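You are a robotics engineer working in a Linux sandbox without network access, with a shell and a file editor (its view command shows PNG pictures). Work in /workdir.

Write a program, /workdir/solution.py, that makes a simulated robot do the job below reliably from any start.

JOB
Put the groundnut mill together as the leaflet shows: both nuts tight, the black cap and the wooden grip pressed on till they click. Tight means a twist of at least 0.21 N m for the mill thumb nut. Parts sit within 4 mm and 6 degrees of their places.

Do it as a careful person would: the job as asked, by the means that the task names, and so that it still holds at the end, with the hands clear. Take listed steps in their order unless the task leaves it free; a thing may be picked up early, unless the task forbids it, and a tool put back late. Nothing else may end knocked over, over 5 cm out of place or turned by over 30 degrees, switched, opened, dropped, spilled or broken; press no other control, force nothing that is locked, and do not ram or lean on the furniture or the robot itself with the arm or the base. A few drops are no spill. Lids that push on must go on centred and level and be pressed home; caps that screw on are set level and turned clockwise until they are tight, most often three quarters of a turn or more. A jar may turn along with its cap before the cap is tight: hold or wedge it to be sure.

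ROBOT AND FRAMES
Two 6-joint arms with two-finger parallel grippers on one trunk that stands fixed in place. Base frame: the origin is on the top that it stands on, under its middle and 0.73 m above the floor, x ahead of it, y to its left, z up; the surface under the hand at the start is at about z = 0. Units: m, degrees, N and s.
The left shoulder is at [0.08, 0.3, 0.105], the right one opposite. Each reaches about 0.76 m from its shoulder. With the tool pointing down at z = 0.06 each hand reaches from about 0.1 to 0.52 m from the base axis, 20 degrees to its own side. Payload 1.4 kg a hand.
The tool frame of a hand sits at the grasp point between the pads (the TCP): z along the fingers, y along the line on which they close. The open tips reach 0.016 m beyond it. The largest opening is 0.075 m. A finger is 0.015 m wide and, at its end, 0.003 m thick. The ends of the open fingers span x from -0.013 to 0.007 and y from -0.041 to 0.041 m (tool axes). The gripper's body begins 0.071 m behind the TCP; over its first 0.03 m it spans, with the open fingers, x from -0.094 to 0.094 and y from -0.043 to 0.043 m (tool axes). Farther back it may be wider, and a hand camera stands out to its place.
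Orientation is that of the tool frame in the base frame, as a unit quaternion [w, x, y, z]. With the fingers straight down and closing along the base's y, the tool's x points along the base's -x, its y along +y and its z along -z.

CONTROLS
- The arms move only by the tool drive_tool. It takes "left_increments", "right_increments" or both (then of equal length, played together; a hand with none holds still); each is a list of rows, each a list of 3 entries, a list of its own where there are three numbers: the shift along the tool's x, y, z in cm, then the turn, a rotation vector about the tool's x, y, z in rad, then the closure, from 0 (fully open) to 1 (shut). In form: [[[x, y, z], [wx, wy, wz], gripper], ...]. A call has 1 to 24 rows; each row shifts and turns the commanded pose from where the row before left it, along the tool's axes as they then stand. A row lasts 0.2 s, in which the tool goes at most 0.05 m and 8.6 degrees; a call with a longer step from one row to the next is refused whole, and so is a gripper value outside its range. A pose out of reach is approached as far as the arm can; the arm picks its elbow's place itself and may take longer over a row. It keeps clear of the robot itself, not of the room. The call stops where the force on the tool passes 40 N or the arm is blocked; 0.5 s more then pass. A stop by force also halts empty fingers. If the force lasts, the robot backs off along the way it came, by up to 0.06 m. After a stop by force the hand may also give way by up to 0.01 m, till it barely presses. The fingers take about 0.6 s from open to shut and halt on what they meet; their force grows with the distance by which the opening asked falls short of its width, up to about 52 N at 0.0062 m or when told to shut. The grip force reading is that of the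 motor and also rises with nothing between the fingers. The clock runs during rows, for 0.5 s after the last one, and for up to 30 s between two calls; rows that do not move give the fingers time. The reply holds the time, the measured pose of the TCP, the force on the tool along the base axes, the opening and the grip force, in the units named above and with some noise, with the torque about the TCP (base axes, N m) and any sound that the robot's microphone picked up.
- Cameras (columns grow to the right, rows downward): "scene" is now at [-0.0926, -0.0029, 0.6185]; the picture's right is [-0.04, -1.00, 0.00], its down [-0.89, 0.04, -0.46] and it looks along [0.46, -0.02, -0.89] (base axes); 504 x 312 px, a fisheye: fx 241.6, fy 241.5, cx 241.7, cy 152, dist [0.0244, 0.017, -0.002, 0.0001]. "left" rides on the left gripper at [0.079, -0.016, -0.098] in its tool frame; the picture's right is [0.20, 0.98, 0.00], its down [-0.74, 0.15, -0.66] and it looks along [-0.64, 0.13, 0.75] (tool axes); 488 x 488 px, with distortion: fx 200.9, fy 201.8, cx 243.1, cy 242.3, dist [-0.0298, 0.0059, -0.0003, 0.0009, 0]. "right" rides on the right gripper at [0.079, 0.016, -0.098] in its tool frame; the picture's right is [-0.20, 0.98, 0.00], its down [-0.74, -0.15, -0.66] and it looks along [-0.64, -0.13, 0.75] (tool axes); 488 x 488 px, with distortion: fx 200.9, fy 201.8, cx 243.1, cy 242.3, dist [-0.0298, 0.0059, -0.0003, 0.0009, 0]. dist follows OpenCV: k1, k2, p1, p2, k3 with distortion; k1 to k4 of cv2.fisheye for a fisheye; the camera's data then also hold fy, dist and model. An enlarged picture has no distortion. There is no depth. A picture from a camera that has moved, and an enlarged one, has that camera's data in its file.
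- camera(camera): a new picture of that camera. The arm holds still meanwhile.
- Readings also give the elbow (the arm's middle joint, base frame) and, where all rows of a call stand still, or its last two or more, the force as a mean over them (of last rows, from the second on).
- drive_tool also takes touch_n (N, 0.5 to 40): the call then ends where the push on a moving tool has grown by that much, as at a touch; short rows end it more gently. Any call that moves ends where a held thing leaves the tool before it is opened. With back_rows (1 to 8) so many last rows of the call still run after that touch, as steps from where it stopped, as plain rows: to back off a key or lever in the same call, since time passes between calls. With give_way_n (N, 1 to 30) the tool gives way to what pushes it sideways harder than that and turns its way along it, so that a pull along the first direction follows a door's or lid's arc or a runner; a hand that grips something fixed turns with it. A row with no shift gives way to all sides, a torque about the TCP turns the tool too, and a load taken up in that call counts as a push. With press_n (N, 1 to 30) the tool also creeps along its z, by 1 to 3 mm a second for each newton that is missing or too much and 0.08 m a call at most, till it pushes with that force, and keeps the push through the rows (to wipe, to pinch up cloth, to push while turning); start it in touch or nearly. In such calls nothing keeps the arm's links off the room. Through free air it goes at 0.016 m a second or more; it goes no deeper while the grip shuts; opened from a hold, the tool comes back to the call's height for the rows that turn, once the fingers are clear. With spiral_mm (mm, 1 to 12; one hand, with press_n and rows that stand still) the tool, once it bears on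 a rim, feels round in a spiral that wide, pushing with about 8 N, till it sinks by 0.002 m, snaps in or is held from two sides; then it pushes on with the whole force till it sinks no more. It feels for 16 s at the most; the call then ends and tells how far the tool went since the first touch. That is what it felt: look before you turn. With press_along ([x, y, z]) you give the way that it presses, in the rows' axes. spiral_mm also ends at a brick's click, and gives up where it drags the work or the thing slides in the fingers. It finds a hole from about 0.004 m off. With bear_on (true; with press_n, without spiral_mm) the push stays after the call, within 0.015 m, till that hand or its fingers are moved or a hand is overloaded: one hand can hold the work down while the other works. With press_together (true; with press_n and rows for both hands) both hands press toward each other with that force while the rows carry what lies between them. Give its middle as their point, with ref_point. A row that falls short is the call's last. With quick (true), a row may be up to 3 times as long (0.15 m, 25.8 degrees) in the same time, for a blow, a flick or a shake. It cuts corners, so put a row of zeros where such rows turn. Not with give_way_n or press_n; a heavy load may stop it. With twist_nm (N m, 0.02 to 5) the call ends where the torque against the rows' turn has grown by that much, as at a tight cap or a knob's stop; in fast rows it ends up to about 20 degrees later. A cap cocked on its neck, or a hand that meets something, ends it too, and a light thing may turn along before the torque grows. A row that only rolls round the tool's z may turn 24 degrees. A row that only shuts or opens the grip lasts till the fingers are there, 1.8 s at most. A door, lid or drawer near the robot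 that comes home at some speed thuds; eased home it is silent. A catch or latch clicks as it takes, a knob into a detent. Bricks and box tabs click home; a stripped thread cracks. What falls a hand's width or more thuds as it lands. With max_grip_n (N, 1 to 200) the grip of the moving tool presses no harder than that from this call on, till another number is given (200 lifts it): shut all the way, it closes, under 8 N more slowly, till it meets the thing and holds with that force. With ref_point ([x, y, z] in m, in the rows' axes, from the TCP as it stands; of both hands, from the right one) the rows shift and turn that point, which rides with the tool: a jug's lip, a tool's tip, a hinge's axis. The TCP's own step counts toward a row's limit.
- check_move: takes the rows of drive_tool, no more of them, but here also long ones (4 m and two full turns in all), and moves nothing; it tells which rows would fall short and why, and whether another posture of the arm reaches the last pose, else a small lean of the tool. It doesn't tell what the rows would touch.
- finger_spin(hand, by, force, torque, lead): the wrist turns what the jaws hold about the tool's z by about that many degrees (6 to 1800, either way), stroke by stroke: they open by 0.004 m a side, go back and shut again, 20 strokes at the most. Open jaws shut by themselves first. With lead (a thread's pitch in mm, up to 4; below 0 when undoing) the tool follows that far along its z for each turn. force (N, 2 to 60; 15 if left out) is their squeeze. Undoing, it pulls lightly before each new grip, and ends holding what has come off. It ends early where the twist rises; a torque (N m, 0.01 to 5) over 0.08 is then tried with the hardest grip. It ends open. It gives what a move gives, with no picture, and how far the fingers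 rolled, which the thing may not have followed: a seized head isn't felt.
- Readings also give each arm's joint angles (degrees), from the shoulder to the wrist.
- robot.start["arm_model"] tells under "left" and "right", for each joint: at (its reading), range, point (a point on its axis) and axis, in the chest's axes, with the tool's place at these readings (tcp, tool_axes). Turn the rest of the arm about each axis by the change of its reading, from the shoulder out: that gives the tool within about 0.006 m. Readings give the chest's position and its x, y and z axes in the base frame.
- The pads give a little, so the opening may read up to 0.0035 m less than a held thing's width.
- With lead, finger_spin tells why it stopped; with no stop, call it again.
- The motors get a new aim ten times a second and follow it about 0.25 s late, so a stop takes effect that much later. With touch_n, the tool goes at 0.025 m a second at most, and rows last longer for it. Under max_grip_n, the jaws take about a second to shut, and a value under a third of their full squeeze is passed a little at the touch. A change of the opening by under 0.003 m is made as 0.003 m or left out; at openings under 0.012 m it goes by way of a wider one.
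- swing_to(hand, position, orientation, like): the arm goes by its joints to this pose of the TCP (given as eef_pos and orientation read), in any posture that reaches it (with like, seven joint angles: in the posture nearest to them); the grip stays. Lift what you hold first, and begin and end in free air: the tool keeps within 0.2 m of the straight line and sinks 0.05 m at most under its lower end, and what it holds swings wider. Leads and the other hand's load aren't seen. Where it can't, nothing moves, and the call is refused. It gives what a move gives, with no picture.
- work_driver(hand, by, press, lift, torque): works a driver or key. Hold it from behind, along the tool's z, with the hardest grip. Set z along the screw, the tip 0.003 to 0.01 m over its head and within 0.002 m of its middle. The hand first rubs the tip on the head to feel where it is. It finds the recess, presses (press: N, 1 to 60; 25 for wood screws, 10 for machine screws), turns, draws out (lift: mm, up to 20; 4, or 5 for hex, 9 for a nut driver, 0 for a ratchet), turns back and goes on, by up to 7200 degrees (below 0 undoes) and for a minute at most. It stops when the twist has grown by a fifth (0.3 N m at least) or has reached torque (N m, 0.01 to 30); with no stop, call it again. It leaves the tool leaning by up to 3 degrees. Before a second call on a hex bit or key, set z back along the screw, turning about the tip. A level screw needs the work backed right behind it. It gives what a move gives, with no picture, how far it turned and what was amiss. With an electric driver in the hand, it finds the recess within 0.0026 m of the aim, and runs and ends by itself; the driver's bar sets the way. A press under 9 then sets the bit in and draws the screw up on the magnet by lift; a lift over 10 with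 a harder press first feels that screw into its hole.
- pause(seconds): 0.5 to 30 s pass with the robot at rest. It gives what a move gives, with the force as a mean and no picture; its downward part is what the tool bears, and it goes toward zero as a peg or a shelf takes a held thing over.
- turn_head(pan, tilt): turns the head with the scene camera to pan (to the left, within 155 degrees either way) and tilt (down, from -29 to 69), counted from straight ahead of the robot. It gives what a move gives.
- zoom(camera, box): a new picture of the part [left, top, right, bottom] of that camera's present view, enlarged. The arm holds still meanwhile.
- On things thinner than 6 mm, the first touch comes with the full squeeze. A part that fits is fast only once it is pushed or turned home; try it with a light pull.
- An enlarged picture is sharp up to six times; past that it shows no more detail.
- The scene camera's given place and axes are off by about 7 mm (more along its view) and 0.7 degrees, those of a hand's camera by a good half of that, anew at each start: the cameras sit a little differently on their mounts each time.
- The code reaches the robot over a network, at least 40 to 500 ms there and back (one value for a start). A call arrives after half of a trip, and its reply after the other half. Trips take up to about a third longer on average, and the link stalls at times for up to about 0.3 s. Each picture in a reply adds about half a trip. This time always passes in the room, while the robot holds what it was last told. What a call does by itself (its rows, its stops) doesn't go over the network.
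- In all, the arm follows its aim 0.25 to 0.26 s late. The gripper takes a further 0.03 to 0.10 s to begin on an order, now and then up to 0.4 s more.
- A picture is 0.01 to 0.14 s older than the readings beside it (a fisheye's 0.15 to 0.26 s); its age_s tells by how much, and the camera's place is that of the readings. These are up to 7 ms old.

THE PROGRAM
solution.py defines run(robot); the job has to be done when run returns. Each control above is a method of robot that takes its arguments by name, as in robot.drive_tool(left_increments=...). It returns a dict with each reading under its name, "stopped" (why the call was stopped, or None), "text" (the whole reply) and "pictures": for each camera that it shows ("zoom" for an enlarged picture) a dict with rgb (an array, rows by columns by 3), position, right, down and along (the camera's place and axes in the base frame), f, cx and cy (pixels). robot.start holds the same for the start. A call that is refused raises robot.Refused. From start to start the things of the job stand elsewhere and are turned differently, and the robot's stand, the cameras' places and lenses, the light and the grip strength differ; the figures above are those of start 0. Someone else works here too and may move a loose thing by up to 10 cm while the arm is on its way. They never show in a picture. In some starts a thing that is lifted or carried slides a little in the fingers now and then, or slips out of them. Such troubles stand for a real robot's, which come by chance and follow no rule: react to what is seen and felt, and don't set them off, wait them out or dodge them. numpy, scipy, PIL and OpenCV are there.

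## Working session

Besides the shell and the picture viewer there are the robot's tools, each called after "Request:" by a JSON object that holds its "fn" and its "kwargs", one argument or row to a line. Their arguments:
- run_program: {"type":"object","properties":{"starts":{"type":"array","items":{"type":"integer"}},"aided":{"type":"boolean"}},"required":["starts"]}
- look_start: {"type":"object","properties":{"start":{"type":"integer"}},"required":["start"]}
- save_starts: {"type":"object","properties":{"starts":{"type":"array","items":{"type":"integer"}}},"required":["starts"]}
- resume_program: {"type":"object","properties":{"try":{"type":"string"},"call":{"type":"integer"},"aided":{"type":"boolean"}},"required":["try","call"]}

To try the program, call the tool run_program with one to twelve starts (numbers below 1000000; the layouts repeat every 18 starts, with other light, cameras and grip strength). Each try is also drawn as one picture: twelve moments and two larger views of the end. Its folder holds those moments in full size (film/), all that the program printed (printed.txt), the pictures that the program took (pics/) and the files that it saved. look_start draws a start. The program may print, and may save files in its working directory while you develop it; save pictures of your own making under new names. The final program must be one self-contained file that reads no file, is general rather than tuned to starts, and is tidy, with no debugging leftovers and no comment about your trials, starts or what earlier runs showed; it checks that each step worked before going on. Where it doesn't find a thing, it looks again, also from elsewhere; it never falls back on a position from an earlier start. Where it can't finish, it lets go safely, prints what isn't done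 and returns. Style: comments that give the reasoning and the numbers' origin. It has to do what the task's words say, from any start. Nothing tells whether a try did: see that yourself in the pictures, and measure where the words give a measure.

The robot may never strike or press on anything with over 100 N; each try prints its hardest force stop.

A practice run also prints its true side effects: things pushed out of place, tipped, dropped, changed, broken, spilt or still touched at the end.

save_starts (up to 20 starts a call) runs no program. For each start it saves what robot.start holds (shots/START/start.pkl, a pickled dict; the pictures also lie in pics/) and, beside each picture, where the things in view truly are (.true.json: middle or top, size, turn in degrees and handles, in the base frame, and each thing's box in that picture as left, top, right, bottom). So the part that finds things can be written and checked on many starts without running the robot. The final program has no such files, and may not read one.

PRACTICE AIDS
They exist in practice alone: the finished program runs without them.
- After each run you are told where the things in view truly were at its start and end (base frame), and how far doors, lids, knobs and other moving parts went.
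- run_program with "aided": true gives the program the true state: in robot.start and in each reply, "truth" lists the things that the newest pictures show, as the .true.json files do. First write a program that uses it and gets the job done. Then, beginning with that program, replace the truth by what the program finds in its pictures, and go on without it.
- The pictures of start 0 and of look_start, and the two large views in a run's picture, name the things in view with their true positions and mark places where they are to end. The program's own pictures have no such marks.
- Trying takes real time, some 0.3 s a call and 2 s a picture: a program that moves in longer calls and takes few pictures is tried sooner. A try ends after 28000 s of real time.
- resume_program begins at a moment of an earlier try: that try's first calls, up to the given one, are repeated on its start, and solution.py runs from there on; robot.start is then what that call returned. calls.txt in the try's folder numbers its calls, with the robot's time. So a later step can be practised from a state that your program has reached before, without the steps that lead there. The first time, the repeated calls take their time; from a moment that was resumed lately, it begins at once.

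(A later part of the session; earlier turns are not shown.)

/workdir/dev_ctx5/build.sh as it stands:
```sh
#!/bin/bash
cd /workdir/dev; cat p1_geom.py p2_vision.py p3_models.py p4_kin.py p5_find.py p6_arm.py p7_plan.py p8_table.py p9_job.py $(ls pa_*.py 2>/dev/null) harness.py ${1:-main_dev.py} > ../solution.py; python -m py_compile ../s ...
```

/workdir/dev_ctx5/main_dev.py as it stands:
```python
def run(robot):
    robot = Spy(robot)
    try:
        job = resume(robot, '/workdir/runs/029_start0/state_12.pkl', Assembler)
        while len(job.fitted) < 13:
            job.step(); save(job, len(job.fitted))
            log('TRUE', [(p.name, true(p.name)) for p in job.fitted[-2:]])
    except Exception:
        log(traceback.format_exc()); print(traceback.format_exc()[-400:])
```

```bash
cd /workdir/dev; cat p8_table.py
```

```text
# ----------------------------------------------------------------------------
# What is where, and the moves that every step shares.
# ----------------------------------------------------------------------------
class Seat:
    """A part's place in the stand's frame (mm). On its way down the part passes `gates`:
    heights at which it meets a peg, each with the points of the part that must be on
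    target there. It is let go `drop` above its place."""

    def __init__(self, name, height, gates, x=0, yaw=0, drop=2):
        self.name, self.height, self.release = name, height * MM, (height + drop) * MM
        self.gates = [(z * MM, np.array(mouths) * MM) for z, mouths in gates]
        self.top = self.gates[0][0] if name != "hopper" else TIP * MM  # above this it is clear of the mill
        self.place = upright((x * MM, 0, height * MM), yaw * DEG)


BOSS, STUD, TIP = 62, 178, 217  # the heights of the boss, the studs and the seated spindle
BORE = [(0, 0, 0)]
# In the leaflet's order. The stand's x points to the left; the leaflet has the crank to the right.
# The hand does not fit down between the posts, so burrs and worm slide the last of their way.
SEATS = [Seat("bowl", 30, [(BOSS, BORE)]),
         Seat("spindle", 30, [(BOSS, BORE)]),
         Seat("lower burr", 62, [(TIP, BORE)], drop=70),
         Seat("upper burr", 77, [(TIP, BORE)], drop=55),
         Seat("worm", 98, [(TIP, BORE)], drop=34),
         Seat("hopper", 94, [(STUD - 26, [(-POST, 0, 26), (POST, 0, 26)])]),
         Seat("bridge", 146, [(TIP, BORE), (STUD, [(-POST, 0, 0), (POST, 0, 0)])]),
         Seat("nut", 160, [(STUD, BORE)], x=POST, drop=8),
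         Seat("nut", 160, [(STUD, BORE)], x=-POST, drop=8),
         Seat("collar", 160, [(TIP, BORE)]),
         Seat("crank", 190, [(TIP, BORE)], yaw=180),
         Seat("cap", 204.5, [(TIP, BORE)]),
         Seat("grip", 204.5, [(231, BORE)], x=-PIN)]
SPINDLE, CRANK, CAP, GRIP = 1, 10, 11, 12
DROOPING = SEATS[CRANK].place @ pose((0, 0, 0.9 * MM), spins(1, 2.6 * DEG))  # the crank in its play, under the cap

PARK = np.array([0, 130, 75, 40, 0, 0]) * DEG  # folded up and back, out of the head's view
BENCH = np.array([0.04, -0.45]), np.array([0.68, 0.62])  # all of the table that the arms reach
STAND_SKIN = skin_of(STAND, 4 * MM)


class Part:
    def __init__(self, name, T):
        self.name, self.kind, self.T = name, KINDS[name], T
        self.reach = None  # how well a hand will get at it when its turn comes, once that is known

    @property
    def middle(self):
        return carry(self.T, self.kind.middle)


class Hold:
    """A part in a hand. T is the part's pose in tool axes."""

    def __init__(self, arm, part, grasp, T):
        self.arm, self.part, self.grasp, self.T = arm, part, grasp, T

    @property
    def pose(self):
        return self.arm.tool @ self.T

    @property
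    def empty(self):
        """The pads give, so a held part reads about 1.5 mm narrower than it is."""
        return abs(self.arm.opening + 1.5 * MM - self.grasp.width) > 4.5 * MM

    def tool_for(self, goal):
        return goal @ inverse(self.T)

    def point(self, of_part=(0, 0, 0)):
        return carry(self.T, of_part)


def rests_of(name):
    """The poses in which a part may rest on the table, the usual one first."""
    if name == "grip":  # on its bulge and its narrow end
        return [pose((0, 0, 11.8 * MM), spins(1, 86.7 * DEG))]
    return [np.eye(4)]


class Table:
    def __init__(self, robot):
        self.robot, self.sounds = robot, []
        self.arms = [Arm(robot, "left", self.sounds), Arm(robot, "right", self.sounds)]
        self.stand = self.head = self.left_edge = self.hold = None
        self.loose, self.fitted, self.clutter = [], [], np.zeros((0, 3))

    def parts(self, but=()):
        """The parts at rest."""
        return [p for p in self.fitted + self.loose if p not in but and not (self.hold and p is self.hold.part)]

    def scene(self, *but):
        """Everything at rest with a known shape and place."""
        return [(STAND, self.stand)] + [(p.kind.solids, p.T) for p in self.parts(but)]

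    def load(self):
        """The held part as a scene."""
        return [(self.hold.part.kind.solids, self.hold.pose)] if self.hold else []

    def named(self, name):
        return [p for p in self.loose if p.name == name]

    def space(self, arm, but=(), more=()):
        other = self.arms[arm is self.arms[0]]
        ways = unit([w for w in np.ndindex(5, 5, 5) if 0 in w or 4 in w] - np.array(2))
        balls = np.vstack([arm_balls(other.linkage, PARK), other.linkage.base, other.linkage.base - 0.04 * UP,
                           carry(other.linkage.tool(PARK), HAND[::5, :3]),
                           [(-0.025, 0, z) for z in np.arange(0, 0.7, 0.04)],  # the head's pole
                           [(0.005, 0, 0.03), (0, 0, 0.07)]])  # its foot, as far out as check_move guards it
        # A grab rail runs along the wall, 35 mm beyond the table's edge; the wall is 85 mm beyond.
        rail = [(x, self.left_edge + 0.035, z) for x in np.arange(-0.4, 0.7, 0.01) for z in (0.28, 0.3, 0.32)]
        return Space(np.vstack([carry(self.stand, STAND_SKIN), self.clutter, rail,
                                (balls[:, None] + LINK * ways).reshape(-1, 3) + arm.drift]
                               + [carry(p.T, p.kind.skin) for p in self.parts(but) + list(more)]),
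                     self.left_edge + 0.08)

    # ---- looking with the head

    def head_view(self, points=None):
        """The head's view of some points, or else of the whole table."""
        if points is not None:
            return View(self.robot.zoom(camera="scene", box=self.head.box_around(points))["pictures"]["zoom"],
                        self.head.eye)
        pixels = self.head.project(grid(*BENCH, 0.1))
        low = np.maximum(pixels.min(0), 0)
        high = np.minimum(pixels.max(0) + 10, [self.head.width, self.head.height])
        side = 134  # enlarged nearly four times, a pixel is under a millimetre
        lefts, tops = (np.linspace(a, b - side, int(np.ceil((b - a - 8) / (side - 8)))).astype(int).tolist()
                       for a, b in zip(low, high))
        return View(stitched([self.robot.zoom(camera="scene", box=[x, y, x + side, y + side])["pictures"]["zoom"]
                              for x in lefts for y in tops]), self.head.eye)

    def find_stand(self, view):
        """Finds the stand, and corrects the head camera so that it stands level on z = 0."""
        if self.stand is None:
            found = search(view, Colours(view), KINDS["plate"], np.eye(4), *BENCH, [])
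            if not found:
                raise Trouble("the stand does not show")
            rough, reach = found[0][1], 0.015
        else:
            rough, reach = self.stand, 0.04
        solids = STAND + [Placed(p.kind.solids, inverse(rough) @ p.T) for p in self.fitted]
        starts = sorted((slide_to_edges(view, solids, turned_about(rough, UP * a * DEG, rough[:3, 3]), [], reach)
                         for a in range(-12, 13, 2)), key=lambda start: -start[1])
        T, support, _ = max((fit([view], solids, T, [], (reach, [0.7 * DEG, 0.7 * DEG, 10 * DEG]), rough)
                             for T, _ in starts[:3]), key=lambda f: f[1])
        if support < 0.35:
            raise Trouble("the stand does not show")
        level = upright([*T[:2, 3], 0], np.pi / 2 + wrap(yaw_of(T) - np.pi / 2, np.pi))
        if self.stand is None:
            view.eye = self.head.eye = upright(level[:3, 3], yaw_of(T)) @ inverse(T) @ view.eye
        elif np.abs(carry(level, hull_of(STAND)) - carry(self.stand, hull_of(STAND))).max() < 8 * MM:
            return
        for part in self.fitted:
            part.T = level @ inverse(self.stand) @ part.T
        self.stand = level
        for arm in self.arms:
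            arm.at_mill = None

    def survey(self):
        """Parks the arms and finds the parts still to be fitted, and all else that is in the way."""
        for arm in self.arms:
            self.park(arm)
        view = self.head_view()
        self.find_stand(view)
        colours = Colours(view)
        self.loose = [p for p in self.loose if not self.has_gone(view, colours, p)]
        self.identify(view, colours, *BENCH)
        self.map_clutter(view, colours)

    def has_gone(self, view, colours, part):
        """Whether bare table shows where the part was. The slim spindle goes with its holder."""
        if part.name == "spindle" and part.T[2, 2] > 0.9:
            return all(self.has_gone(view, colours, holder) for holder in self.named("holder"))
        pixels = view.project(carry(part.T, part.kind.core))
        return view.pick(colours.table & ~colours.blank, pixels, False).mean() > 0.3

    def missing(self, name):
        wanted = 1 if name == "holder" else sum(seat.name == name for seat in SEATS[len(self.fitted):])
        return wanted - len(self.named(name))

    def identify(self, view, colours, low, high):
        """Looks for the missing parts between two corners on the table. Large and brightly
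        coloured things come first: they then explain their share of the picture."""
        for name in ("holder", "bowl", "hopper", "crank", "bridge", "nut", "grip", "upper burr",
                     "lower burr", "collar", "worm", "cap"):
            count = self.missing(name)
            if count > 0:
                found = search(view, colours, KINDS[name], rests_of(name)[0], low, high, self.scene(), count=count)
                self.loose += [Part(name, T) for score, T in found[:count] if score > 0.9]
        if self.missing("spindle"):
            self.loose += [Part("spindle", shifted(holder.T, 6 * MM * UP)) for holder in self.named("holder")]

    def map_clutter(self, view, colours):
        """Whatever is neither table nor a known thing is taken to be as big as it could
        be: a column on each spot, as high as the picture stays covered above it."""
        links = [([Lathe([(0, -70), (70, -35), (70, 35), (0, 70)])], pose(centre)) for arm in self.arms
                 for centre in np.vstack([arm_balls(arm.linkage, arm.q)[:5], arm.linkage.base])]
        plates = [([box(-55, 55, -125, 125, 0, 20)], pose(arm.linkage.base * [1, 1, 0])) for arm in self.arms]
        known = silhouette(view, self.scene() + links + plates, 5) | colours.blank
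        spots = grid(BENCH[0] - [0, 0.1], BENCH[1] + 0.08, 0.008)
        on_table = view.pick(colours.table & ~colours.blank, view.project(spots), False)
        self.left_edge = float(np.percentile(spots[on_table & (spots[:, 0] > 0.2), 1], 99.8))
        strange = cv2.morphologyEx((~colours.table & ~known).astype(np.uint8), cv2.MORPH_OPEN, np.ones((3, 3))) > 0
        spots = spots[spots[:, 1] < self.left_edge - 0.012]
        # Well behind the stand there are only the leaflets, which lean back by 25 degrees or so.
        lean = np.where(spots[:, 0] > self.stand[0, 3] + 0.16, np.tan(18 * DEG), 0)
        columns = spots[:, None] + np.arange(0, 0.28, 0.008)[:, None] * (UP + lean[:, None, None] * [1, 0, 0])
        pixels = view.project(columns)
        covered = view.pick(strange, pixels, False)
        standing = np.cumprod(covered | ~view.inside(pixels) | view.pick(known, pixels, True), 1) > 0
        standing &= np.cumsum(covered[:, ::-1] | ~view.inside(pixels)[:, ::-1], 1)[:, ::-1] > 0
        self.clutter = columns[standing & covered[:, :1]]

    # ---- moving

    def load_points(self, arm):
        return self.hold.point(skin_of(self.hold.part.kind.solids, 0.012)) if self.hold and self.hold.arm is arm else None

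    def travel(self, arm, goal, gap=None):
        """Takes the arm through free air to a tool pose or to joint angles."""
        goal = arm.joints(goal) if np.ndim(goal) == 2 else goal
        if arm.linkage.slack(goal) < 0:
            raise Trouble(f"a pose is out of the {arm.side} arm's reach")
        nodes = [arm.q, goal]
        if self.stand is not None:
            nodes = self.space(arm).route(arm, goal, max(arm.opening, gap or 0), self.load_points(arm))
        path = []
        for a, b in zip(nodes, nodes[1:]):
            step = inverse(arm.tools(a)) @ arm.tools(b)
            count = int(max(length(step[:3, 3]) / 0.028, np.abs(b - a).max() / (5 * DEG))) + 3
            path += [a + (b - a) * (1 - np.cos(np.pi * (n + 1) / count)) / 2 for n in range(count)]
        stopped = arm.follow(path, gap)
        if stopped:
            raise Trouble(f"the {arm.side} arm was stopped on its way: {stopped}")
        arm.aim = arm.q + np.clip(arm.aim - arm.q, -arm.SAG, arm.SAG)

    def park(self, arm):
        if np.abs(arm.q - PARK).max() > 4 * DEG:
            self.travel(arm, PARK, WIDEST if self.load_points(arm) is None else None)

    def vantage(self, arm, room):
        """Goes to a place, `room` clear of things, from which the hand's camera sees the whole mill."""
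        heading = np.arctan2(*(self.stand[:2, 3] - arm.linkage.base[:2])[::-1])
        back = np.array([np.cos(heading), np.sin(heading), 0])
        views = np.array([pose(self.stand[:3, 3] - d * back + z * UP, hand_axes(heading, t * DEG))
                          for d in (0.07, 0.11, 0.15, 0.2, 0.25) for z, t in ((0.26, 32), (0.22, 25), (0.17, 18))])
        q = arm.joints(views)
        free = np.minimum(self.space(arm).clearance(arm, np.nan_to_num(q), max(arm.gap, 0.04)), room)
        self.travel(arm, views[np.argmax(np.where(arm.linkage.slack(q) > 4 * DEG, free, -1))])

    def bring_out(self, arm):
        """Only one arm is out at a time. Its first move is to get its bearings."""
        self.park(self.arms[arm is self.arms[0]])
        if arm.at_mill is None:
            self.vantage(arm, 0.04)
            self.get_bearings(arm)
        arm.is_at(*arm.at_mill)

    def get_bearings(self, arm, also=()):
        """Corrects the arm's readings by how its camera sees the stand and the parts that sit firmly on it.
        A true fit has a support of 0.5 to 0.7, a false one about 0.3. Returns the picture, which shows `also` too."""
        firm = [p for p in self.parts(self.loose) if p.name in ("bowl", "hopper", "bridge")]
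        mill = STAND + [Placed(p.kind.solids, inverse(self.stand) @ p.T) for p in firm]
        rest = [(p.kind.solids, p.T) for p in self.parts(firm)]
        guess, found = (arm.tool, arm.q), []
        for roll in (None, 0, -5, 5)[arm.at_mill is None:]:
            arm.is_at(*guess)
            view = arm.look(np.vstack([carry(self.stand, hull_of(STAND) * (1.1 if roll is None else 1.5))]
                                      + [carry(T, hull_of(solids)) for solids, T in self.load() + list(also)]))
            for attempt in range(5):
                others, before = rest + [arm.hand()] + self.load(), arm.tool
                if roll is not None and not attempt:
                    start = turned_about(self.stand, view.eye[:3, 2] * roll * DEG, self.stand[:3, 3] + 0.08 * UP)
                    T, support = locate(view, mill, start, others, (0.025, 5 * DEG), 0.036, wide=True)
                else:
                    T, support = locate(view, mill, self.stand, others, (6 * MM, 1.5 * DEG), 0.012,
                                        carry(inverse(self.stand), before[:3, 3]))
                arm.is_at(self.stand @ inverse(T) @ before)
                view.eye = arm.tool @ arm.mount
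                if length((arm.tool - before)[:3, 3]) < 3 * MM:
                    break
            found.append((support, arm.tool, view))
            if support > 0.52:
                break
        support, tool, view = max(found, key=lambda f: f[0])
        if support < 0.42:
            arm.is_at(*guess)
            arm.at_mill = None
            raise Trouble(f"the {arm.side} hand's camera does not make out the stand")
        arm.is_at(tool)
        arm.learn(2 * MM, 0.5 * DEG)
        arm.at_mill = arm.tool, arm.q
        return view
```

```bash
cd /workdir/dev; cat p9_plan.py pa_handle.py
```

```text
# ----------------------------------------------------------------------------
# Choosing the arm and the grasp with which to move a part.
# ----------------------------------------------------------------------------
class Move:
    """A part goes from `source` to `target` (its poses, each spun about its own axis to
    suit the grasp): onto its seat, which it enters turned by `twist`, or onto the table."""

    def __init__(self, merit, arm, grasp, source, target, twist=0.0, seat=None):
        self.merit, self.arm, self.grasp = merit, arm, grasp
        self.source, self.target, self.twist, self.seat = source, target, twist, seat

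    def at(self, height, twist=0.0):
        """The part's pose over its target."""
        return shifted(self.target @ upright((0, 0, 0), twist), (height - self.target[2, 3]) * UP)


def approach(name, grasp, T):
    """The offset from which the hand goes straight to its grasp on a part at T."""
    tool = T @ grasp.tool
    if name == "spindle" and T[2, 2] > 0.9:
        return -0.045 * tool[:3, 2]
    if name == "hopper" and T[2, 2] > 0.9:
        return 0.045 * T[:3, :3] @ grasp.up
    near = carry(T, KINDS[name].skin)
    near = near[np.linalg.norm((near - tool[:3, 3])[:, :2], axis=1) < 0.03]
    return UP * (near[:, 2].max() - tool[2, 3] + 0.035)


ENOUGH = 0.08  # the least merit with which a move is tried


def best_pair(picks, puts, grasps):
    """The grasp that serves best at both ends of a move, and its merit (None if none serves)."""
    both = np.minimum(picks, puts)
    merits = np.where(both > ENOUGH, both - [g.cost for g in grasps], -np.inf)
    i = int(np.argmax(merits + 0.2 * (picks + puts)))
    return i, merits[i] if both[i] > ENOUGH else None


class Planner(Table):
    def pick_merits(self, space, arm, name, T, grasps):
        """For each grasp, how well the arm can take the part from T, and in which spin."""
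        spun = alike(KINDS[name], T)
        tools = spun[None] @ np.array([g.tool for g in grasps])[:, None]
        ways = np.zeros(tools.shape[:2] + (4, 3))
        for i, grasp in enumerate(grasps):
            way = T[:3, :3].T @ approach(name, grasp, T)
            ways[i] = np.array([0, 0.6, 1.3, 0])[:, None] * ((spun[:, :3, :3] @ way)[:, None] if T[2, 2] > 0.9
                                                           else T[:3, :3] @ way)
        ways[..., 3, 2] = 0.058
        tools = np.repeat(tools[:, :, None], 4, 2)
        tools[..., :3, 3] += ways
        merits = space.merit(arm, tools, [g.gap for g in grasps]).min(2)
        # Of equally good ways, the one with the wrist straightest; the closing line level.
        q = np.nan_to_num(arm.joints(tools[:, :, 0]))
        merits = merits - 0.1 * np.abs(q[..., 5]) - (T[2, 2] < 0.9) * np.abs(tools[:, :, 0, 2, 1]) * (merits > 0) * merits
        return merits.max(1), spun[merits.argmax(1)]

    def seat_merits(self, space, arm, seat, grasps):
        """For each grasp, how well the arm can bring it to its seat,
        in which spin, and with which twist."""
        spun = alike(KINDS[seat.name], self.stand @ seat.place)
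        heights = np.linspace(seat.top + 9 * MM, seat.release + 4 * MM, 4) - seat.height
        twists, shares = [0.0], [1, 1, 1, 1]
        if seat.name == "bridge":  # above the studs it is free to turn on the spindle
            twists, shares = np.array([0, -15, 15, -30, 30]) * DEG, [1, 0, 0, 0]
        if seat.name == "crank":  # it goes on as the hexagon stands, and then turns the spindle
            twist = wrap(yaw_of(self.fitted[1].T) - yaw_of(spun[0]), 60 * DEG)
            twists, shares, heights = [twist, twist - np.sign(twist) * 60 * DEG], [1, 1, 0.5, 0], heights[[0, 3, 3, 3]]
        ways = np.array([[[shifted(T @ upright((0, 0, 0), twist * share), z * UP) for share, z in zip(shares, heights)]
                          for twist in twists] for T in spun])
        paths = ways @ np.array([g.tool for g in grasps])[:, None, None, None]
        roll = np.nan_to_num(arm.joints(paths[..., -1, :, :]))[..., 5]
        merits = space.merit(arm, paths, [g.width + 8 * MM for g in grasps]).min(-1)
        merits -= 0.1 * np.abs(roll) + 0.2 * np.abs(twists)
        spin, twist = np.divmod(merits.reshape(len(grasps), -1).argmax(1), len(twists))
        return merits.max((1, 2)), spun[spin], np.array(twists)[twist]

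    def space_at(self, arm, part, step):
        """The free space as it will be when the given step begins."""
        earlier = SEATS[len(self.fitted):step]
        return self.space(arm, [part] + [p for seat in earlier for p in self.named(seat.name)],
                          [Part(seat.name, self.stand @ seat.place) for seat in earlier])

    def seat_ways(self, part, step):
        """For each arm: the space at that step, the grasps with which it can seat the part, and how."""
        grasps, ways = np.array(grasps_for(part.name)), []
        for arm in self.arms:
            space = self.space_at(arm, part, step)
            merits, targets, twists = self.seat_merits(space, arm, SEATS[step], grasps)
            able = merits > ENOUGH
            if able.any():
                ways.append((arm, space, grasps[able], merits[able], targets[able], twists[able]))
        return ways

    def direct_move(self, part, T, step, ways):
        """The best way to take a part from T straight to its seat, or None."""
        moves = []
        for arm, space, grasps, puts, targets, twists in ways:
            picks, sources = self.pick_merits(space, arm, part.name, T, grasps)
            i, merit = best_pair(picks, puts, grasps)
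            if merit is not None:
                moves.append(Move(merit, arm, grasps[i], sources[i], targets[i], twists[i], SEATS[step]))
        return max(moves, key=lambda move: move.merit, default=None)

    def free_spots(self, part, rest):
        """Poses on clear table in the head's sight, those in easy reach of both arms first."""
        spots = grid((0.14, -0.28), (0.5, min(self.left_edge - 0.08, 0.4)), 0.03)
        things = np.vstack([carry(self.stand, STAND_SKIN), self.clutter]
                           + [carry(p.T, p.kind.skin) for p in self.loose if p is not part])
        room = cKDTree(things * [1, 1, 0]).query(spots)[0] - np.linalg.norm(
            (carry(rest, part.kind.corners) - carry(rest, part.kind.middle))[:, :2], axis=1).max() * (
            0.6 if part.name in ("crank", "bridge") else 1)
        eye = self.head.eye[:3, 3]
        seen = np.isinf(first_hit(self.scene(part), eye, unit(spots - eye)))
        worth = np.minimum(room, 0.05) - 0.1 * np.linalg.norm(spots - [0.3, 0, 0], axis=1)
        chosen = []
        for spot in spots[np.argsort(-worth)][((room > 0.012) & seen)[np.argsort(-worth)]]:
            if all(length(spot - other) > 0.05 for other in chosen):
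                chosen.append(spot)
        period = part.kind.period if rest[2, 2] ** 2 > 0.9 else 2 * np.pi
        rest, tree = shifted(rest, -carry(rest, part.kind.middle) * [1, 1, 0]), cKDTree(things * [1, 1, 0])
        poses = [upright(spot, yaw) @ rest for spot in chosen for yaw in np.arange(0, period + 1e-6, 30 * DEG)]
        return [T for T in poses if tree.query(carry(T, part.kind.skin) * [1, 1, 0])[0].min() > 0.012]

    def staging_move(self, part, step, ways):
        """The best way to set a part down where it can go on to its seat from, or None."""
        grasps, starts, best = np.array(grasps_for(part.name)), [], None
        for arm in self.arms:
            space = self.space(arm, [part])
            picks, sources = self.pick_merits(space, arm, part.name, part.T, grasps)
            able = np.argsort(-picks + [g.cost for g in grasps])[:min(np.sum(picks > ENOUGH), 40)]
            if len(able):
                starts.append((arm, space, grasps[able], picks[able], sources[able]))
        for tried, T in enumerate(self.free_spots(part, rests_of(part.name)[0])):
            if not starts or best and best.merit > 0.9 - 0.01 * tried:
                break
            onward = self.direct_move(part, T, step, ways)
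            for arm, space, some, picks, sources in starts * bool(onward):
                puts, targets = self.pick_merits(space, arm, part.name, T, some)
                i, merit = best_pair(picks, puts, some)
                if merit is not None:
                    merit = min(merit, onward.merit) + 0.2 * (merit + onward.merit)
                    if best is None or merit > best.merit:
                        best = Move(merit, arm, some[i], sources[i], targets[i])
        return best

    def choose_move(self, part, step):
        ways = self.seat_ways(part, step)
        direct = self.direct_move(part, part.T, step, ways)
        if direct and direct.merit > 0.3:
            return direct
        staging = self.staging_move(part, step, ways)
        if staging and (direct is None or staging.merit > 0.6):
            return staging
        if direct is None:
            raise Trouble(f"no arm can bring the {part.name} from where it lies")
        return direct

    def best_pick(self, part, step):
        """The best way to take hold of a part where it is, when the given step begins."""
        grasps, moves = grasps_for(part.name), []
        for arm in self.arms:
            picks, sources = self.pick_merits(self.space_at(arm, part, step), arm, part.name, part.T, grasps)
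            i = best_pair(picks, picks, grasps)[0]
            moves.append(Move(picks[i], arm, grasps[i], sources[i], sources[i]))
        return max(moves, key=lambda move: move.merit)

    def early_move(self):
        """A part that the growing mill would put out of reach, and a move that fetches it now (else None)."""
        for step in range(len(self.fitted) + 1, len(SEATS)):
            for part in self.named(SEATS[step].name):
                part.reach = part.reach or self.best_pick(part, step).merit
                if part.reach < 0.25 and self.best_pick(part, 0).merit > max(part.reach, ENOUGH) + 0.05:
                    move = self.staging_move(part, step, self.seat_ways(part, step))
                    if move:
                        return part, move
        return None


# ----------------------------------------------------------------------------
# Taking a part up, and putting it on its peg or on the table.
# ----------------------------------------------------------------------------
class Fitter(Planner):
    def take_hold(self, part, move):
        """Brings the hand to a part in stages, each aimed by a picture, and closes it."""
        arm, grasp = move.arm, move.grasp
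        self.bring_out(arm)
        part.T = move.source
        way = approach(part.name, grasp, part.T)
        self.travel(arm, shifted(part.T @ grasp.tool, 1.3 * way), grasp.gap)
        self.sight(arm, part, rough=True)
        arm.settle(shifted(part.T @ grasp.tool, 0.75 * way), within=2 * MM)
        self.sight(arm, part)
        stopped = arm.line(shifted(part.T @ grasp.tool, 2 * MM * UP), touch_n=25)
        if stopped:
            raise Trouble(f"the fingers did not get to the {part.name}: {stopped}")
        self.sight(arm, part)
        arm.settle(part.T @ grasp.tool, within=1 * MM)
        hold = Hold(arm, part, grasp, inverse(arm.tool) @ part.T)
        arm.set_gap(0)
        if hold.empty:
            raise Trouble(f"the fingers closed to {arm.opening / MM:.0f} mm on the {part.name}")
        # Closing has centred it and set it square to the pads.
        hold.T[1, 3] -= hold.point(grasp.point)[1]
        if part.name != "hopper":
            hold.T = turned_about(hold.T, swing(hold.T[:3, 2], hold.T[:3, 2] * [1, 0, 1]), hold.point(grasp.point))
        self.hold = hold

    def take(self, part, move):
        self.take_hold(part, move)
        stopped = move.arm.withdraw(0.058 * UP)
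        self.see_hold()
        if stopped:
            raise Trouble(f"the {part.name} could not be lifted: {stopped}")

    def sight(self, arm, part, rough=False):
        """Corrects the arm's readings, and the part's turn, by how the hand's camera sees
        the part. The spindle is too slim for that; its holder serves instead."""
        mark = self.named("holder")[0] if part.name == "spindle" and part.T[2, 2] > 0.9 else part
        kind, reach = mark.kind, 0.032 if rough else 0.008  # in a new posture a hand is up to 25 mm off
        view = arm.look(around(np.vstack([carry(p.T, p.kind.corners) for p in (mark, part)]), reach))
        lean = 1.0 if kind.size > 0.025 else 0.5 if rough else 0.2  # a small part shows too little of its tilt
        spread, guess, found = (0.4 * reach, np.array([lean, lean, 4]) * DEG), arm.tool, []
        for lean_by, yaw in [(0, 0), (-3, 0), (3, 0)] + [(0, a) for a in (-10, 10) if kind.period or mark.T[2, 2] < 0.9]:
            arm.is_at(turned_about(guess, lean_by * DEG * guess[:3, 1], mark.middle))
            view.eye = arm.tool @ arm.mount
            T, support = locate(view, kind.solids, turned_about(mark.T, yaw * DEG * UP, mark.middle),
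                                self.scene(mark) + [arm.hand()], spread, reach, wide=rough)
            found.append((support - 0.05 * bool(found), T, arm.tool))
            if support > 0.55:
                break
        support, T, tool = max(found, key=lambda f: f[0])
        if support < (0.35 if rough else 0.3):
            arm.is_at(guess)
            self.loose = [p for p in self.loose if p not in (mark, part)]
            raise Trouble(f"the {mark.name} is not where it was")
        # The part rests level, so a tilt in the picture is the hand's.
        tilt, middle = swing(T[:3, :3] @ mark.T[2, :3], UP), carry(T, kind.middle)
        arm.is_at(shifted(turned_about(tool, tilt, middle), mark.middle - middle))
        arm.learn(6 * MM, 4 * DEG)
        if kind.period or mark.T[2, 2] < 0.9:
            mark.T = turned_about(mark.T, UP * turn_of(T @ inverse(mark.T))[2], mark.middle)
        if mark is not part:
            view.eye = arm.tool @ arm.mount
            self.see_lean(view, part, [arm.hand()])

    def see_lean(self, view, spindle, others, upright_at=None):
        """Measures how the spindle leans in its bore. Its hexagon, whose turn is not known, is left out."""
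        others = others + self.scene(spindle) + [(spindle.kind.solids[2:], spindle.T)]
        spindle.T = fit([view], spindle.kind.solids[:2], spindle.T, others,
                        (0.3 * MM, [0.8 * DEG, 0.8 * DEG, 1e-3]), upright_at, 3 * MM, np.array([0, 0, 0.015]))[0]

    def see_hold(self, view=None):
        """Measures how the part sits in the fingers."""
        hold = self.hold
        arm, kind, T, pivot = hold.arm, hold.part.kind, hold.T, hold.grasp.point
        if hold.empty:
            raise Trouble(f"the {kind.name} has slipped out of the fingers")
        view = view or arm.look(around(carry(hold.pose, kind.corners), 6 * MM))
        eye, view.eye = view.eye, arm.mount
        fingers = [(hand_solids(arm.opening), np.eye(4))]
        spread = (np.array([1.5, 0.7, 1.5]) * MM, np.array([2, 3, 2]) * DEG)
        seen, support, _ = fit([view], kind.solids, T, fingers, spread, reach=2.5 * MM, pivot=pivot)
        if support < 0.45:  # it has slid between the pads, or turned on them
            turns = [(0, a, 0) for a in (0, -6, 6, -12, 12, -20, 20, -30, 30)]
            turns += [a * T[:3, :3] @ unit(np.cross(pivot, UP)) for a in (-16, -8, 8, 16) if kind.name == "hopper"]
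            starts = sorted((slide_to_edges(view, kind.solids, turned_about(T, np.multiply(by, DEG), hold.point(pivot)),
                                            fingers, 0.012) for by in turns), key=lambda start: -start[1])
            spread = (np.array([8, 1, 8]) * MM, np.array([5, 20, 5]) * DEG)
            for start, _ in starts[:3]:
                other = fit([view], kind.solids, start, fingers, spread, T, 3 * MM, pivot)
                if other[1] > support + 0.08:
                    seen, support, _ = other
        if not kind.period:  # a round part's spin does not show
            seen = pose(seen[:3, 3], turn(swing(T[:3, 2], seen[:3, 2])) @ T[:3, :3])
        hold.T, view.eye = seen, eye

    def put_down(self, target):
        """Sets the held part on the table."""
        hold, arm = self.hold, self.hold.arm
        self.travel(arm, hold.tool_for(shifted(target, 0.035 * UP)))
        self.see_hold()
        arm.settle(hold.tool_for(shifted(target, 0.02 * UP)), within=3 * MM)
        arm.line(hold.tool_for(shifted(target, -3 * MM * UP)), 0.025, touch_n=20)
        self.see_hold()
        arm.set_gap(hold.grasp.gap)
        hold.part.T, hold.part.reach, self.hold = target, 1.0, None
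        arm.withdraw(approach(hold.part.name, hold.grasp, target))

    # ---- putting on

    def see_peg(self, view, seat):
        """How far the top of the peg that takes a part is from where it should be. Seen in
        the same picture as the part, it makes up for what the bearings are off as well."""
        others = [self.hold.arm.hand()] + self.load()
        if seat.name == "nut":
            stud = STAND[6 if seat.place[0, 3] > 0 else 4]
            others += [([s for s in STAND if s is not stud], self.stand)] + self.scene()[1:]
            return (fit([view], [stud], self.stand, others, (np.array([1.5, 1.5, 0.7]) * MM, 1e-3))[0] - self.stand)[:3, 3]
        if seat.name == "grip":
            crank, pin = self.fitted[CRANK], [PIN * MM, 0, 0.041]
            crank.T = max((fit([view], crank.kind.solids, start, self.scene(crank) + others,
                               (0.8 * MM, np.array([1, 1, 4]) * DEG), self.stand @ DROOPING, pivot=np.zeros(3))
                           for start in (crank.T, self.stand @ DROOPING)), key=lambda f: f[1])[0]
            return carry(crank.T, pin) - carry(self.stand @ SEATS[CRANK].place, pin)
        spindle = self.fitted[SPINDLE]
        self.see_lean(view, spindle, others, upright(self.stand[:3, 3] + SEATS[SPINDLE].height * UP, yaw_of(spindle.T)))
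        return carry(spindle.T, [0, 0, 0.187]) - self.stand[:3, 3] - TIP * MM * UP

    def observe(self, seat=None):
        """One picture tells where the held part is over the stand, or over the peg of a seat. Returns its pose."""
        arm = self.hold.arm
        view = self.get_bearings(arm)
        self.see_hold(view)
        if seat:
            arm.is_at(shifted(arm.tool, -self.see_peg(view, seat)))
        return self.hold.pose

    def line_up(self, goal, mouths, peg):
        """Brings the held part to a pose, by eye, above all its points `mouths`.
        The arm scatters by most of a millimetre from one move to the next."""
        hold = self.hold
        for attempt in range(6):
            T = self.observe(peg)
            miss = np.linalg.norm((carry(goal, mouths) - carry(T, mouths)) * [1, 1, 0.5], axis=1).max()
            if miss < (1.3 + 0.2 * attempt + 0.2 * (len(mouths) - 1)) * MM and angle_between(T[:3, 2], UP) < 1.5 * DEG:
                return
            hold.arm.settle(hold.tool_for(goal), hold.point(mouths.mean(0)))

    def pass_gate(self, goal, mouths, peg):
        """Starts the held part on a peg; `goal` is its pose as the two just meet. A nudge too
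        short to build up a harmful force tries the way, and a picture tells whether it has sunk."""
        arm = self.hold.arm
        for x, y in ((0, 0), (0, 0), (1, 0), (-1, 0), (0, 1), (0, -1)):
            self.line_up(shifted(goal, np.array([1.5 * x, 1.5 * y, 3]) * MM), mouths, peg)
            point, down = self.hold.point(mouths.mean(0)), 0
            for depth in (11 * MM, 4 * MM):
                arm.nudge(point, -depth * UP, 3)
                down, sunk = down + depth, goal[2, 3] - self.observe(peg)[2, 3]
                if sunk > 3.5 * MM:
                    return
                if sunk < 1 * MM:
                    break
            arm.nudge(point, down * UP, 2)
        raise Trouble(f"the {self.hold.part.name} does not go on")

    def start_on(self, move):
        """Takes the held part to the mill and through its gates."""
        hold, arm, seat = self.hold, move.arm, move.seat
        self.bring_out(arm)
        self.travel(arm, hold.tool_for(move.at(seat.top + 15 * MM, move.twist)))
        for height, mouths in seat.gates:
            twist = move.twist if height == seat.top else 0.0
            if self.observe()[2, 3] - height > 0.025:
                arm.line(hold.tool_for(move.at(height + 6 * MM, twist)), touch_n=15)
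            else:
                arm.settle(hold.tool_for(move.at(height + 4 * MM, twist)), hold.point(mouths.mean(0)))
            self.pass_gate(move.at(height, twist), mouths, seat if len(mouths) == 1 and height > 0.1 else None)

    def lower(self, goal, tries=4):
        """Lowers the held part along its peg. Returns whether it has got to the goal.
        Where it binds, it is lifted a little and straightened first."""
        hold = self.hold
        for attempt in range(tries):
            if attempt:
                hold.arm.line(hold.tool_for(shifted(goal, (short + 2 * MM) * UP)))
                self.observe()
            hold.arm.line(hold.tool_for(goal), 0.025, touch_n=12 + 4 * attempt)
            short = self.observe()[2, 3] - goal[2, 3]
            if short < 3.5 * MM:
                return True
        return False

    def let_go(self, move):
        """Opens the hand, lifts it clear of the mill and goes to where it sees the whole of it."""
        arm, seat, grasp, part = move.arm, move.seat, self.hold.grasp, self.hold.part
        roomy = self.space(arm).clearance(arm, arm.q[None], grasp.gap)[0] > 5 * MM
        arm.set_gap(grasp.gap if roomy else grasp.width + 10 * MM)
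        part.T, self.hold = move.at(seat.height), None
        if part in self.loose:
            self.loose.remove(part)
            self.fitted.append(part)
        arm.withdraw(UP * (seat.top + 0.012 - seat.release))

    def rise_of(self, arm, part, highest):
        """Measures how far above its seat a part has come to rest, up to `highest`."""
        self.vantage(arm, 0.02)
        view = self.get_bearings(arm, also=[(part.kind.solids, shifted(part.T, highest * UP))])
        others = self.scene(part) + [arm.hand()]
        fits = [fit([view], part.kind.solids, shifted(part.T, rise * UP), others, ([2 * MM, 2 * MM, 4 * MM], 1 * DEG),
                    reach=3 * MM, pivot=np.zeros(3)) for rise in np.arange(0, highest + 0.006, 0.006)]
        # A part that was felt to go down has to show clearly that it has not.
        T = max(fits, key=lambda f: f[1] + 0.1 * (f is fits[0]))[0]
        return T[2, 3] - part.T[2, 3]

    def back_off(self):
        """Takes each hand into free air: straight up, or if it is empty and that is better, backwards."""
        for arm in self.arms:
            load, space, paths = self.load_points(arm), self.space(arm), []
            if load is None and arm.gap < arm.opening + MM:
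                arm.set_gap(arm.opening + 12 * MM)
            for way in [UP] + [-arm.tool[:3, 2]] * (load is None):
                path = arm.joints([shifted(arm.tool, far * way) for far in np.arange(0, 0.2, 0.01)])
                path = path[:max(np.argmin(np.r_[arm.linkage.slack(path), -1] > 0), 1)]
                room = space.clearance(arm, path, arm.opening, load)
                count = np.argmax(room > 0.012) + 1 if room.max() > 0.012 else len(path)
                paths.append((np.minimum(room[:count] - 0.004, 0).sum() + min(room.max(), 0.012), path[1:count]))
            path = max(paths, key=lambda p: p[0])[1]
            if len(path):
                arm.follow(path)
```

```bash
cd /workdir/dev; cat pb_job.py main_dev.py build.sh
```

```text
# ----------------------------------------------------------------------------
# The job: the leaflet's steps, with the nuts, the crank, the cap and the grip.
# ----------------------------------------------------------------------------
PITCH = 1.25 * MM  # of the M8 studs
SWIVEL = 7 * DEG  # a row's turn
ON_PIN = pose((PIN * MM, 0, 15.3 * MM))  # where the grip rests on the crank until it is pressed


class Assembler(Fitter):
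    def begin(self):
        """Folds the arms away, sets the hands' cameras right and surveys the table."""
        for arm in self.arms:
            self.travel(arm, pose([0.33, arm.tool[1, 3], 0.3], hand_axes(0, 50 * DEG)))
            self.park(arm)
            arm.find_mount()
        self.robot.turn_head(pan=8, tilt=54)
        self.head = View(self.robot.camera(camera="scene")["pictures"]["scene"])
        self.survey()

    def persist(self, action, *details, tries=6):
        """Tries an action until it works, getting the hands free after each mishap."""
        for attempt in range(tries):
            try:
                return action(*details)
            except Trouble as trouble:
                print("Mishap:", trouble)
                self.forget_lost_part()
                self.back_off()
                if attempt == tries - 1:
                    raise

    def forget_lost_part(self):
        if self.hold and self.hold.empty:
            self.loose, self.hold = [p for p in self.loose if p is not self.hold.part], None

    def do_step(self, step):
        seat = SEATS[step]
        self.persist(self.fetch_early)
        self.persist(self.bring, step, tries=8)
        self.persist(self.check_seated, step, tries=3)
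        if seat.name == "spindle" and any(self.missing(later.name) for later in SEATS[step + 1:]):
            self.persist(self.survey)  # in its holder it may have hidden something
        if seat.name == "nut":
            self.persist(self.tighten, self.fitted[step], seat, tries=3)
        if seat.name == "collar":
            self.persist(self.see_hexagon, tries=3)
        if seat.name == "grip":
            self.persist(self.squeeze, tries=4)
        while seat.name in ("cap", "grip") and "pop" in self.sounds:
            self.sounds.clear()
            self.persist(self.reseat, CAP, tries=3)

    def fetch_early(self):
        if self.hold:
            self.resume_move()
        for part, self.move in iter(self.early_move, None):
            self.failures = 0
            self.take(part, self.move)
            self.resume_move()

    def bring(self, step):
        """Brings a part to its seat, by way of the table if no one grasp serves at both ends."""
        name = SEATS[step].name
        while len(self.fitted) == step:
            if self.hold:
                self.resume_move()
                continue
            if not self.named(name):
                self.survey()
            if not self.named(name):
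                raise Trouble(f"the {name} does not show")
            part = self.named(name)[0]
            self.move, self.failures = self.choose_move(part, step), 0
            self.take(part, self.move)

    def resume_move(self):
        """Ends the move of the held part. If that keeps failing, it is put back to be taken anew."""
        move, self.failures = self.move, self.failures + 1
        if self.failures > 2 and self.hold.part.name != "spindle":
            self.put_down(move.source)
        elif move.seat:
            self.start_on(move)
            self.send_home(move)
        else:
            self.put_down(move.target)

    def send_home(self, move):
        seat = move.seat
        if seat.name == "crank":
            self.engage(move)
        elif not self.lower(move.at(seat.release)):
            raise Trouble(f"the {seat.name} binds on its way down")
        if seat.name == "cap":
            self.press()
        self.let_go(move)

    def check_seated(self, step):
        part, seat = self.fitted[step], SEATS[step]
        rise = self.rise_of(self.arm_out(), part, seat.release - seat.height + 0.006)
        if rise > (11 if seat.name == "nut" else 4) * MM:  # a nut rests 7.5 mm up, where its thread begins
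            self.reseat(step, rise)
            raise Trouble(f"the {seat.name} had stuck {rise / MM:.0f} mm above its place")

    def arm_out(self):
        return max(self.arms, key=lambda arm: np.abs(arm.q - PARK).max())

    def reseat(self, step, rise=0.0):
        """Takes hold of a part that is on its peg but not home, and sends it home."""
        part, seat = self.fitted[step], SEATS[step]
        part.T = shifted(self.stand @ seat.place, rise * UP)
        move = self.best_pick(part, 0)
        move.seat = seat
        if move.merit < ENOUGH:
            raise Trouble(f"no hand gets at the {seat.name} on the mill")
        self.take_hold(part, move)
        try:
            self.observe()
            self.send_home(move)
        finally:
            if self.hold:
                self.let_go(move)

    # ---- the nuts

    def widest_swivel(self, nut):
        """The arm and the tool poses, a row apart and clockwise, with which the nut
        can be turned farthest in one stroke. No arm can point straight down this high
        up, so the tilted hand swivels round the stud, where finger_spin would roll it."""
        best = None, []
        for arm in self.arms:
            space = self.space(arm, [nut])
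            ahead = np.arctan2(*(nut.T[:2, 3] - arm.linkage.base[:2])[::-1])
            spun = np.array([upright(nut.T[:3, 3], ahead + a) for a in np.arange(17, -18, -1) * SWIVEL])
            for tilt in (30, 24, 18, 12):
                tools = spun @ Grasp((0, 0, 13), 0, tilt, 29.2, depth=7).tool
                able = space.merit(arm, lifted(tools, [0, 8 * MM, 35 * MM]), 0.044).min(1) > 0.15
                runs = np.split(np.arange(len(tools)), np.flatnonzero(np.diff(able)) + 1)
                run = max((run for run in runs if able[run[0]]), key=len, default=[])[:19]
                if len(run) > len(best[1]):
                    best = arm, tools[run]
        if len(best[1]) < 8:
            raise Trouble("no arm has room to turn the nut")
        return best

    def tighten(self, nut, seat):
        """Screws a nut down, stroke by stroke, and then twists it tight."""
        arm, tools = self.widest_swivel(nut)
        self.bring_out(arm)
        rise, at, gap = self.rise_of(arm, nut, 8 * MM), len(tools) // 2, 0.044
        self.travel(arm, shifted(tools[at], (rise + 0.03) * UP), gap)
        for above in (0.012, 0.0):
            self.get_bearings(arm)
            arm.settle(shifted(tools[at], (rise + above) * UP))
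        self.get_bearings(arm)
        sag, firm, turned = arm.sag, 0, 0.0
        while firm < 3:
            if turned > 2 * np.pi * 10:  # six turns take it down
                raise Trouble("the nut does not get tight")
            path = lifted(tools, [rise])[:, 0]
            arm.through(path[at::-1], gap=gap, sag=sag)
            arm.settle(path[0], within=1.5 * MM)
            sag = arm.sag
            if firm:
                # The arm overruns a stop and then pulls the nut back, so the last twists are slow.
                path = [turned_about(path[0], -a * UP, nut.T[:3, 3]) for a in np.arange(0, 45, 2) * DEG]
            stopped = arm.through(path[1:], gap=0, twist_nm=0.45 if firm else 0.25)
            angle = -turn_of(arm.tool @ inverse(tools[0]))[2]
            at, turned = int(np.clip(round(angle / SWIVEL), 0, len(tools) - 1)), turned + max(angle, SWIVEL)
            rise = max(rise - PITCH * angle / (2 * np.pi), 0)
            # It is tight when two slow twists running are stopped, the second almost at once.
            firm = 0 if not stopped else firm + 1 if firm < 2 or angle < 12 * DEG else firm
        arm.set_gap(gap)
        arm.withdraw(0.04 * UP)
        if self.rise_of(arm, nut, 8 * MM) > 3 * MM:
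            raise Trouble("the nut is hard to turn before it is down")

    # ---- the crank

    def see_hexagon(self):
        """Measures how the spindle's hexagon is turned."""
        arm, spindle = self.arm_out(), self.fitted[SPINDLE]
        view = arm.look(around(carry(spindle.T, [[0, 0, 0.175]]), 0.016))
        others = self.scene(spindle) + [arm.hand()]
        fits = [fit([view], spindle.kind.solids[1:], upright(spindle.T[:3, 3], yaw), others,
                    (1.5 * MM, np.array([0.2, 0.2, 4]) * DEG), reach=1.5 * MM) for yaw in np.arange(0, 60, 5) * DEG]
        spindle.T = upright(spindle.T[:3, 3], yaw_of(max(fits, key=lambda f: f[1])[0]))

    def engage(self, move):
        """Lowers the crank over the hexagon and turns it, spindle and all, to its place."""
        hold, arm, height = self.hold, move.arm, move.seat.release
        for more in np.array([0, 12, -12, 24, -24, 36, -36]) * DEG * -np.sign(move.twist):
            twist = move.twist + more
            if more:
                arm.line(hold.tool_for(move.at(TIP * MM - 7 * MM, twist)))
                self.observe()
            if self.lower(move.at(height, twist), tries=1):
                break
            arm.nudge(hold.point(), 6 * MM * UP)
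        else:
            raise Trouble("the crank does not go over the hexagon")
        for attempt in range(4):
            arm.through([hold.tool_for(move.at(height, twist * share))
                         for share in np.linspace(1, 0, int(abs(twist) / (4 * DEG)) + 2)[1:]])
            twist = wrap(yaw_of(self.observe()) - yaw_of(move.target))
            if abs(twist) < 1.5 * DEG:
                break

    # ---- the cap and the grip

    def press(self):
        """Presses the held cap down until it snaps home, and takes the force off again.
        The arm stops itself at 40 N; a steeper rise carries it a little past that."""
        arm, point, relaxed = self.hold.arm, self.hold.point(), self.hold.arm.aim
        self.sounds.clear()
        for pace in (1, 2, 3):
            for _ in range(15 // pace):
                if arm.nudge(point, -2 * MM * pace * UP, 2, force=3.5 * pace) or "snap" in self.sounds:
                    break
            arm.send(np.linspace(arm.aim, relaxed, 5))
            if "snap" in self.sounds:
                return
            self.observe()
        raise Trouble("the cap does not click")

    def best_clamp(self):
        """The arm, and the tool's pose on the crank, with one open finger under the crank's end and the
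        other over the grip. Coming along the crank is best: a chance touch then does not turn it."""
        crank = self.fitted[CRANK]
        clamps = [Grasp((PIN, 0, 35.6), 180 + h, 90, 71, depth=10, slant=s, cost=abs(h) / 100)
                  for h in range(-80, 81, 10) for s in (-90, 90)]
        tools = np.array([[crank.T @ c.tool @ pose((0, 0, -back)) for back in (0.008, 0.03, 0.06)] for c in clamps])
        merits = np.array([self.space(arm, [crank, self.fitted[GRIP]]).merit(arm, tools, WIDEST).min(1)
                           for arm in self.arms])
        if merits.max() < ENOUGH:
            raise Trouble("no hand gets round the crank and its grip")
        merits = np.where(merits >= ENOUGH, np.minimum(merits, 0.4) - [c.cost for c in clamps], -np.inf)
        arm, clamp = np.unravel_index(np.argmax(merits), merits.shape)
        return self.arms[arm], clamps[clamp].tool

    def see_handle(self, arm):
        """Measures how the crank with its grip is turned and droops. Returns the crank's pose."""
        crank, grip = self.fitted[CRANK], self.fitted[GRIP]
        handle = crank.kind.solids + [Placed(grip.kind.solids, ON_PIN)]
        self.get_bearings(arm)
        view = arm.look(around(carry(crank.T @ ON_PIN, grip.kind.corners), 0.02))
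        T, support = max((locate(view, handle, turned_about(crank.T, a * DEG * UP, crank.T[:3, 3]),
                                 self.scene(crank, grip) + [arm.hand()], (2 * MM, np.array([1, 1, 3]) * DEG),
                                 6 * MM, np.zeros(3)) for a in (0, -6, 6)), key=lambda f: f[1])
        if support < 0.38:
            raise Trouble("the crank and its grip do not show")
        crank.T, grip.T = T, T @ ON_PIN
        return T

    def squeeze(self):
        """Presses the grip home between the jaws. Pushing down on it instead would make
        the crank a lever that prises off the cap. The two just fit into the open jaws."""
        self.fitted[CRANK].T = self.stand @ DROOPING
        arm, clamp = self.best_clamp()
        tips = np.array([3, 0, 16]) * MM
        self.bring_out(arm)
        self.travel(arm, self.stand @ DROOPING @ clamp @ pose((0, 0, -0.06)), WIDEST)
        for back in (0.04, 0.028):
            arm.settle(self.see_handle(arm) @ clamp @ pose((0, 0, -back)), tips)
        for attempt in range(12):
            miss, forward = carry(self.see_handle(arm) @ clamp, tips) - carry(arm.tool, tips), arm.tool[:3, 2]
            ahead = miss @ forward
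            if length(miss) < 2.5 * MM:
                break
            # With under 2 mm to spare above and below, the jaws go on only while they are at the right height.
            going = min(ahead, 10 * MM) if abs(miss @ arm.tool[:3, 1]) < 1.2 * MM or ahead < 12 * MM else 0
            arm.nudge(tips, miss + (going - ahead) * forward, 2)
        else:
            raise Trouble("the jaws do not get round the crank and its grip")
        heard = len(self.sounds)
        for attempt in range(3):
            if "snap" not in self.sounds[heard:]:
                arm.set_gap(WIDEST)
                arm.set_gap(0)
        # While it is held, the crank is set straight along the bridge.
        end = [PIN * MM, 0, 0]
        arm.nudge(tips, (carry(self.stand @ DROOPING, end) - carry(self.see_handle(arm), end)) * [1, 1, 0], 2)
        arm.set_gap(WIDEST)
        arm.nudge(tips, -0.045 * arm.tool[:3, 2], 6)
        if "snap" not in self.sounds[heard:]:
            raise Trouble("the grip does not click")
def run(robot):
    robot = Spy(robot)
    try:
        job = Assembler(robot); job.begin()
        for step in range(len(job.fitted), 13):
            job.do_step(step); save(job, step + 1)
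        for arm in job.arms: job.park(arm)
        print('DONE')
    except Exception:
        log(traceback.format_exc()); print(traceback.format_exc()[-300:])
#!/bin/bash
cd /workdir/dev; cat p[1-9]_*.py p[a-b]_*.py harness.py ${1:-main_dev.py} > ../solution.py; python -m py_compile ../solution.py
```

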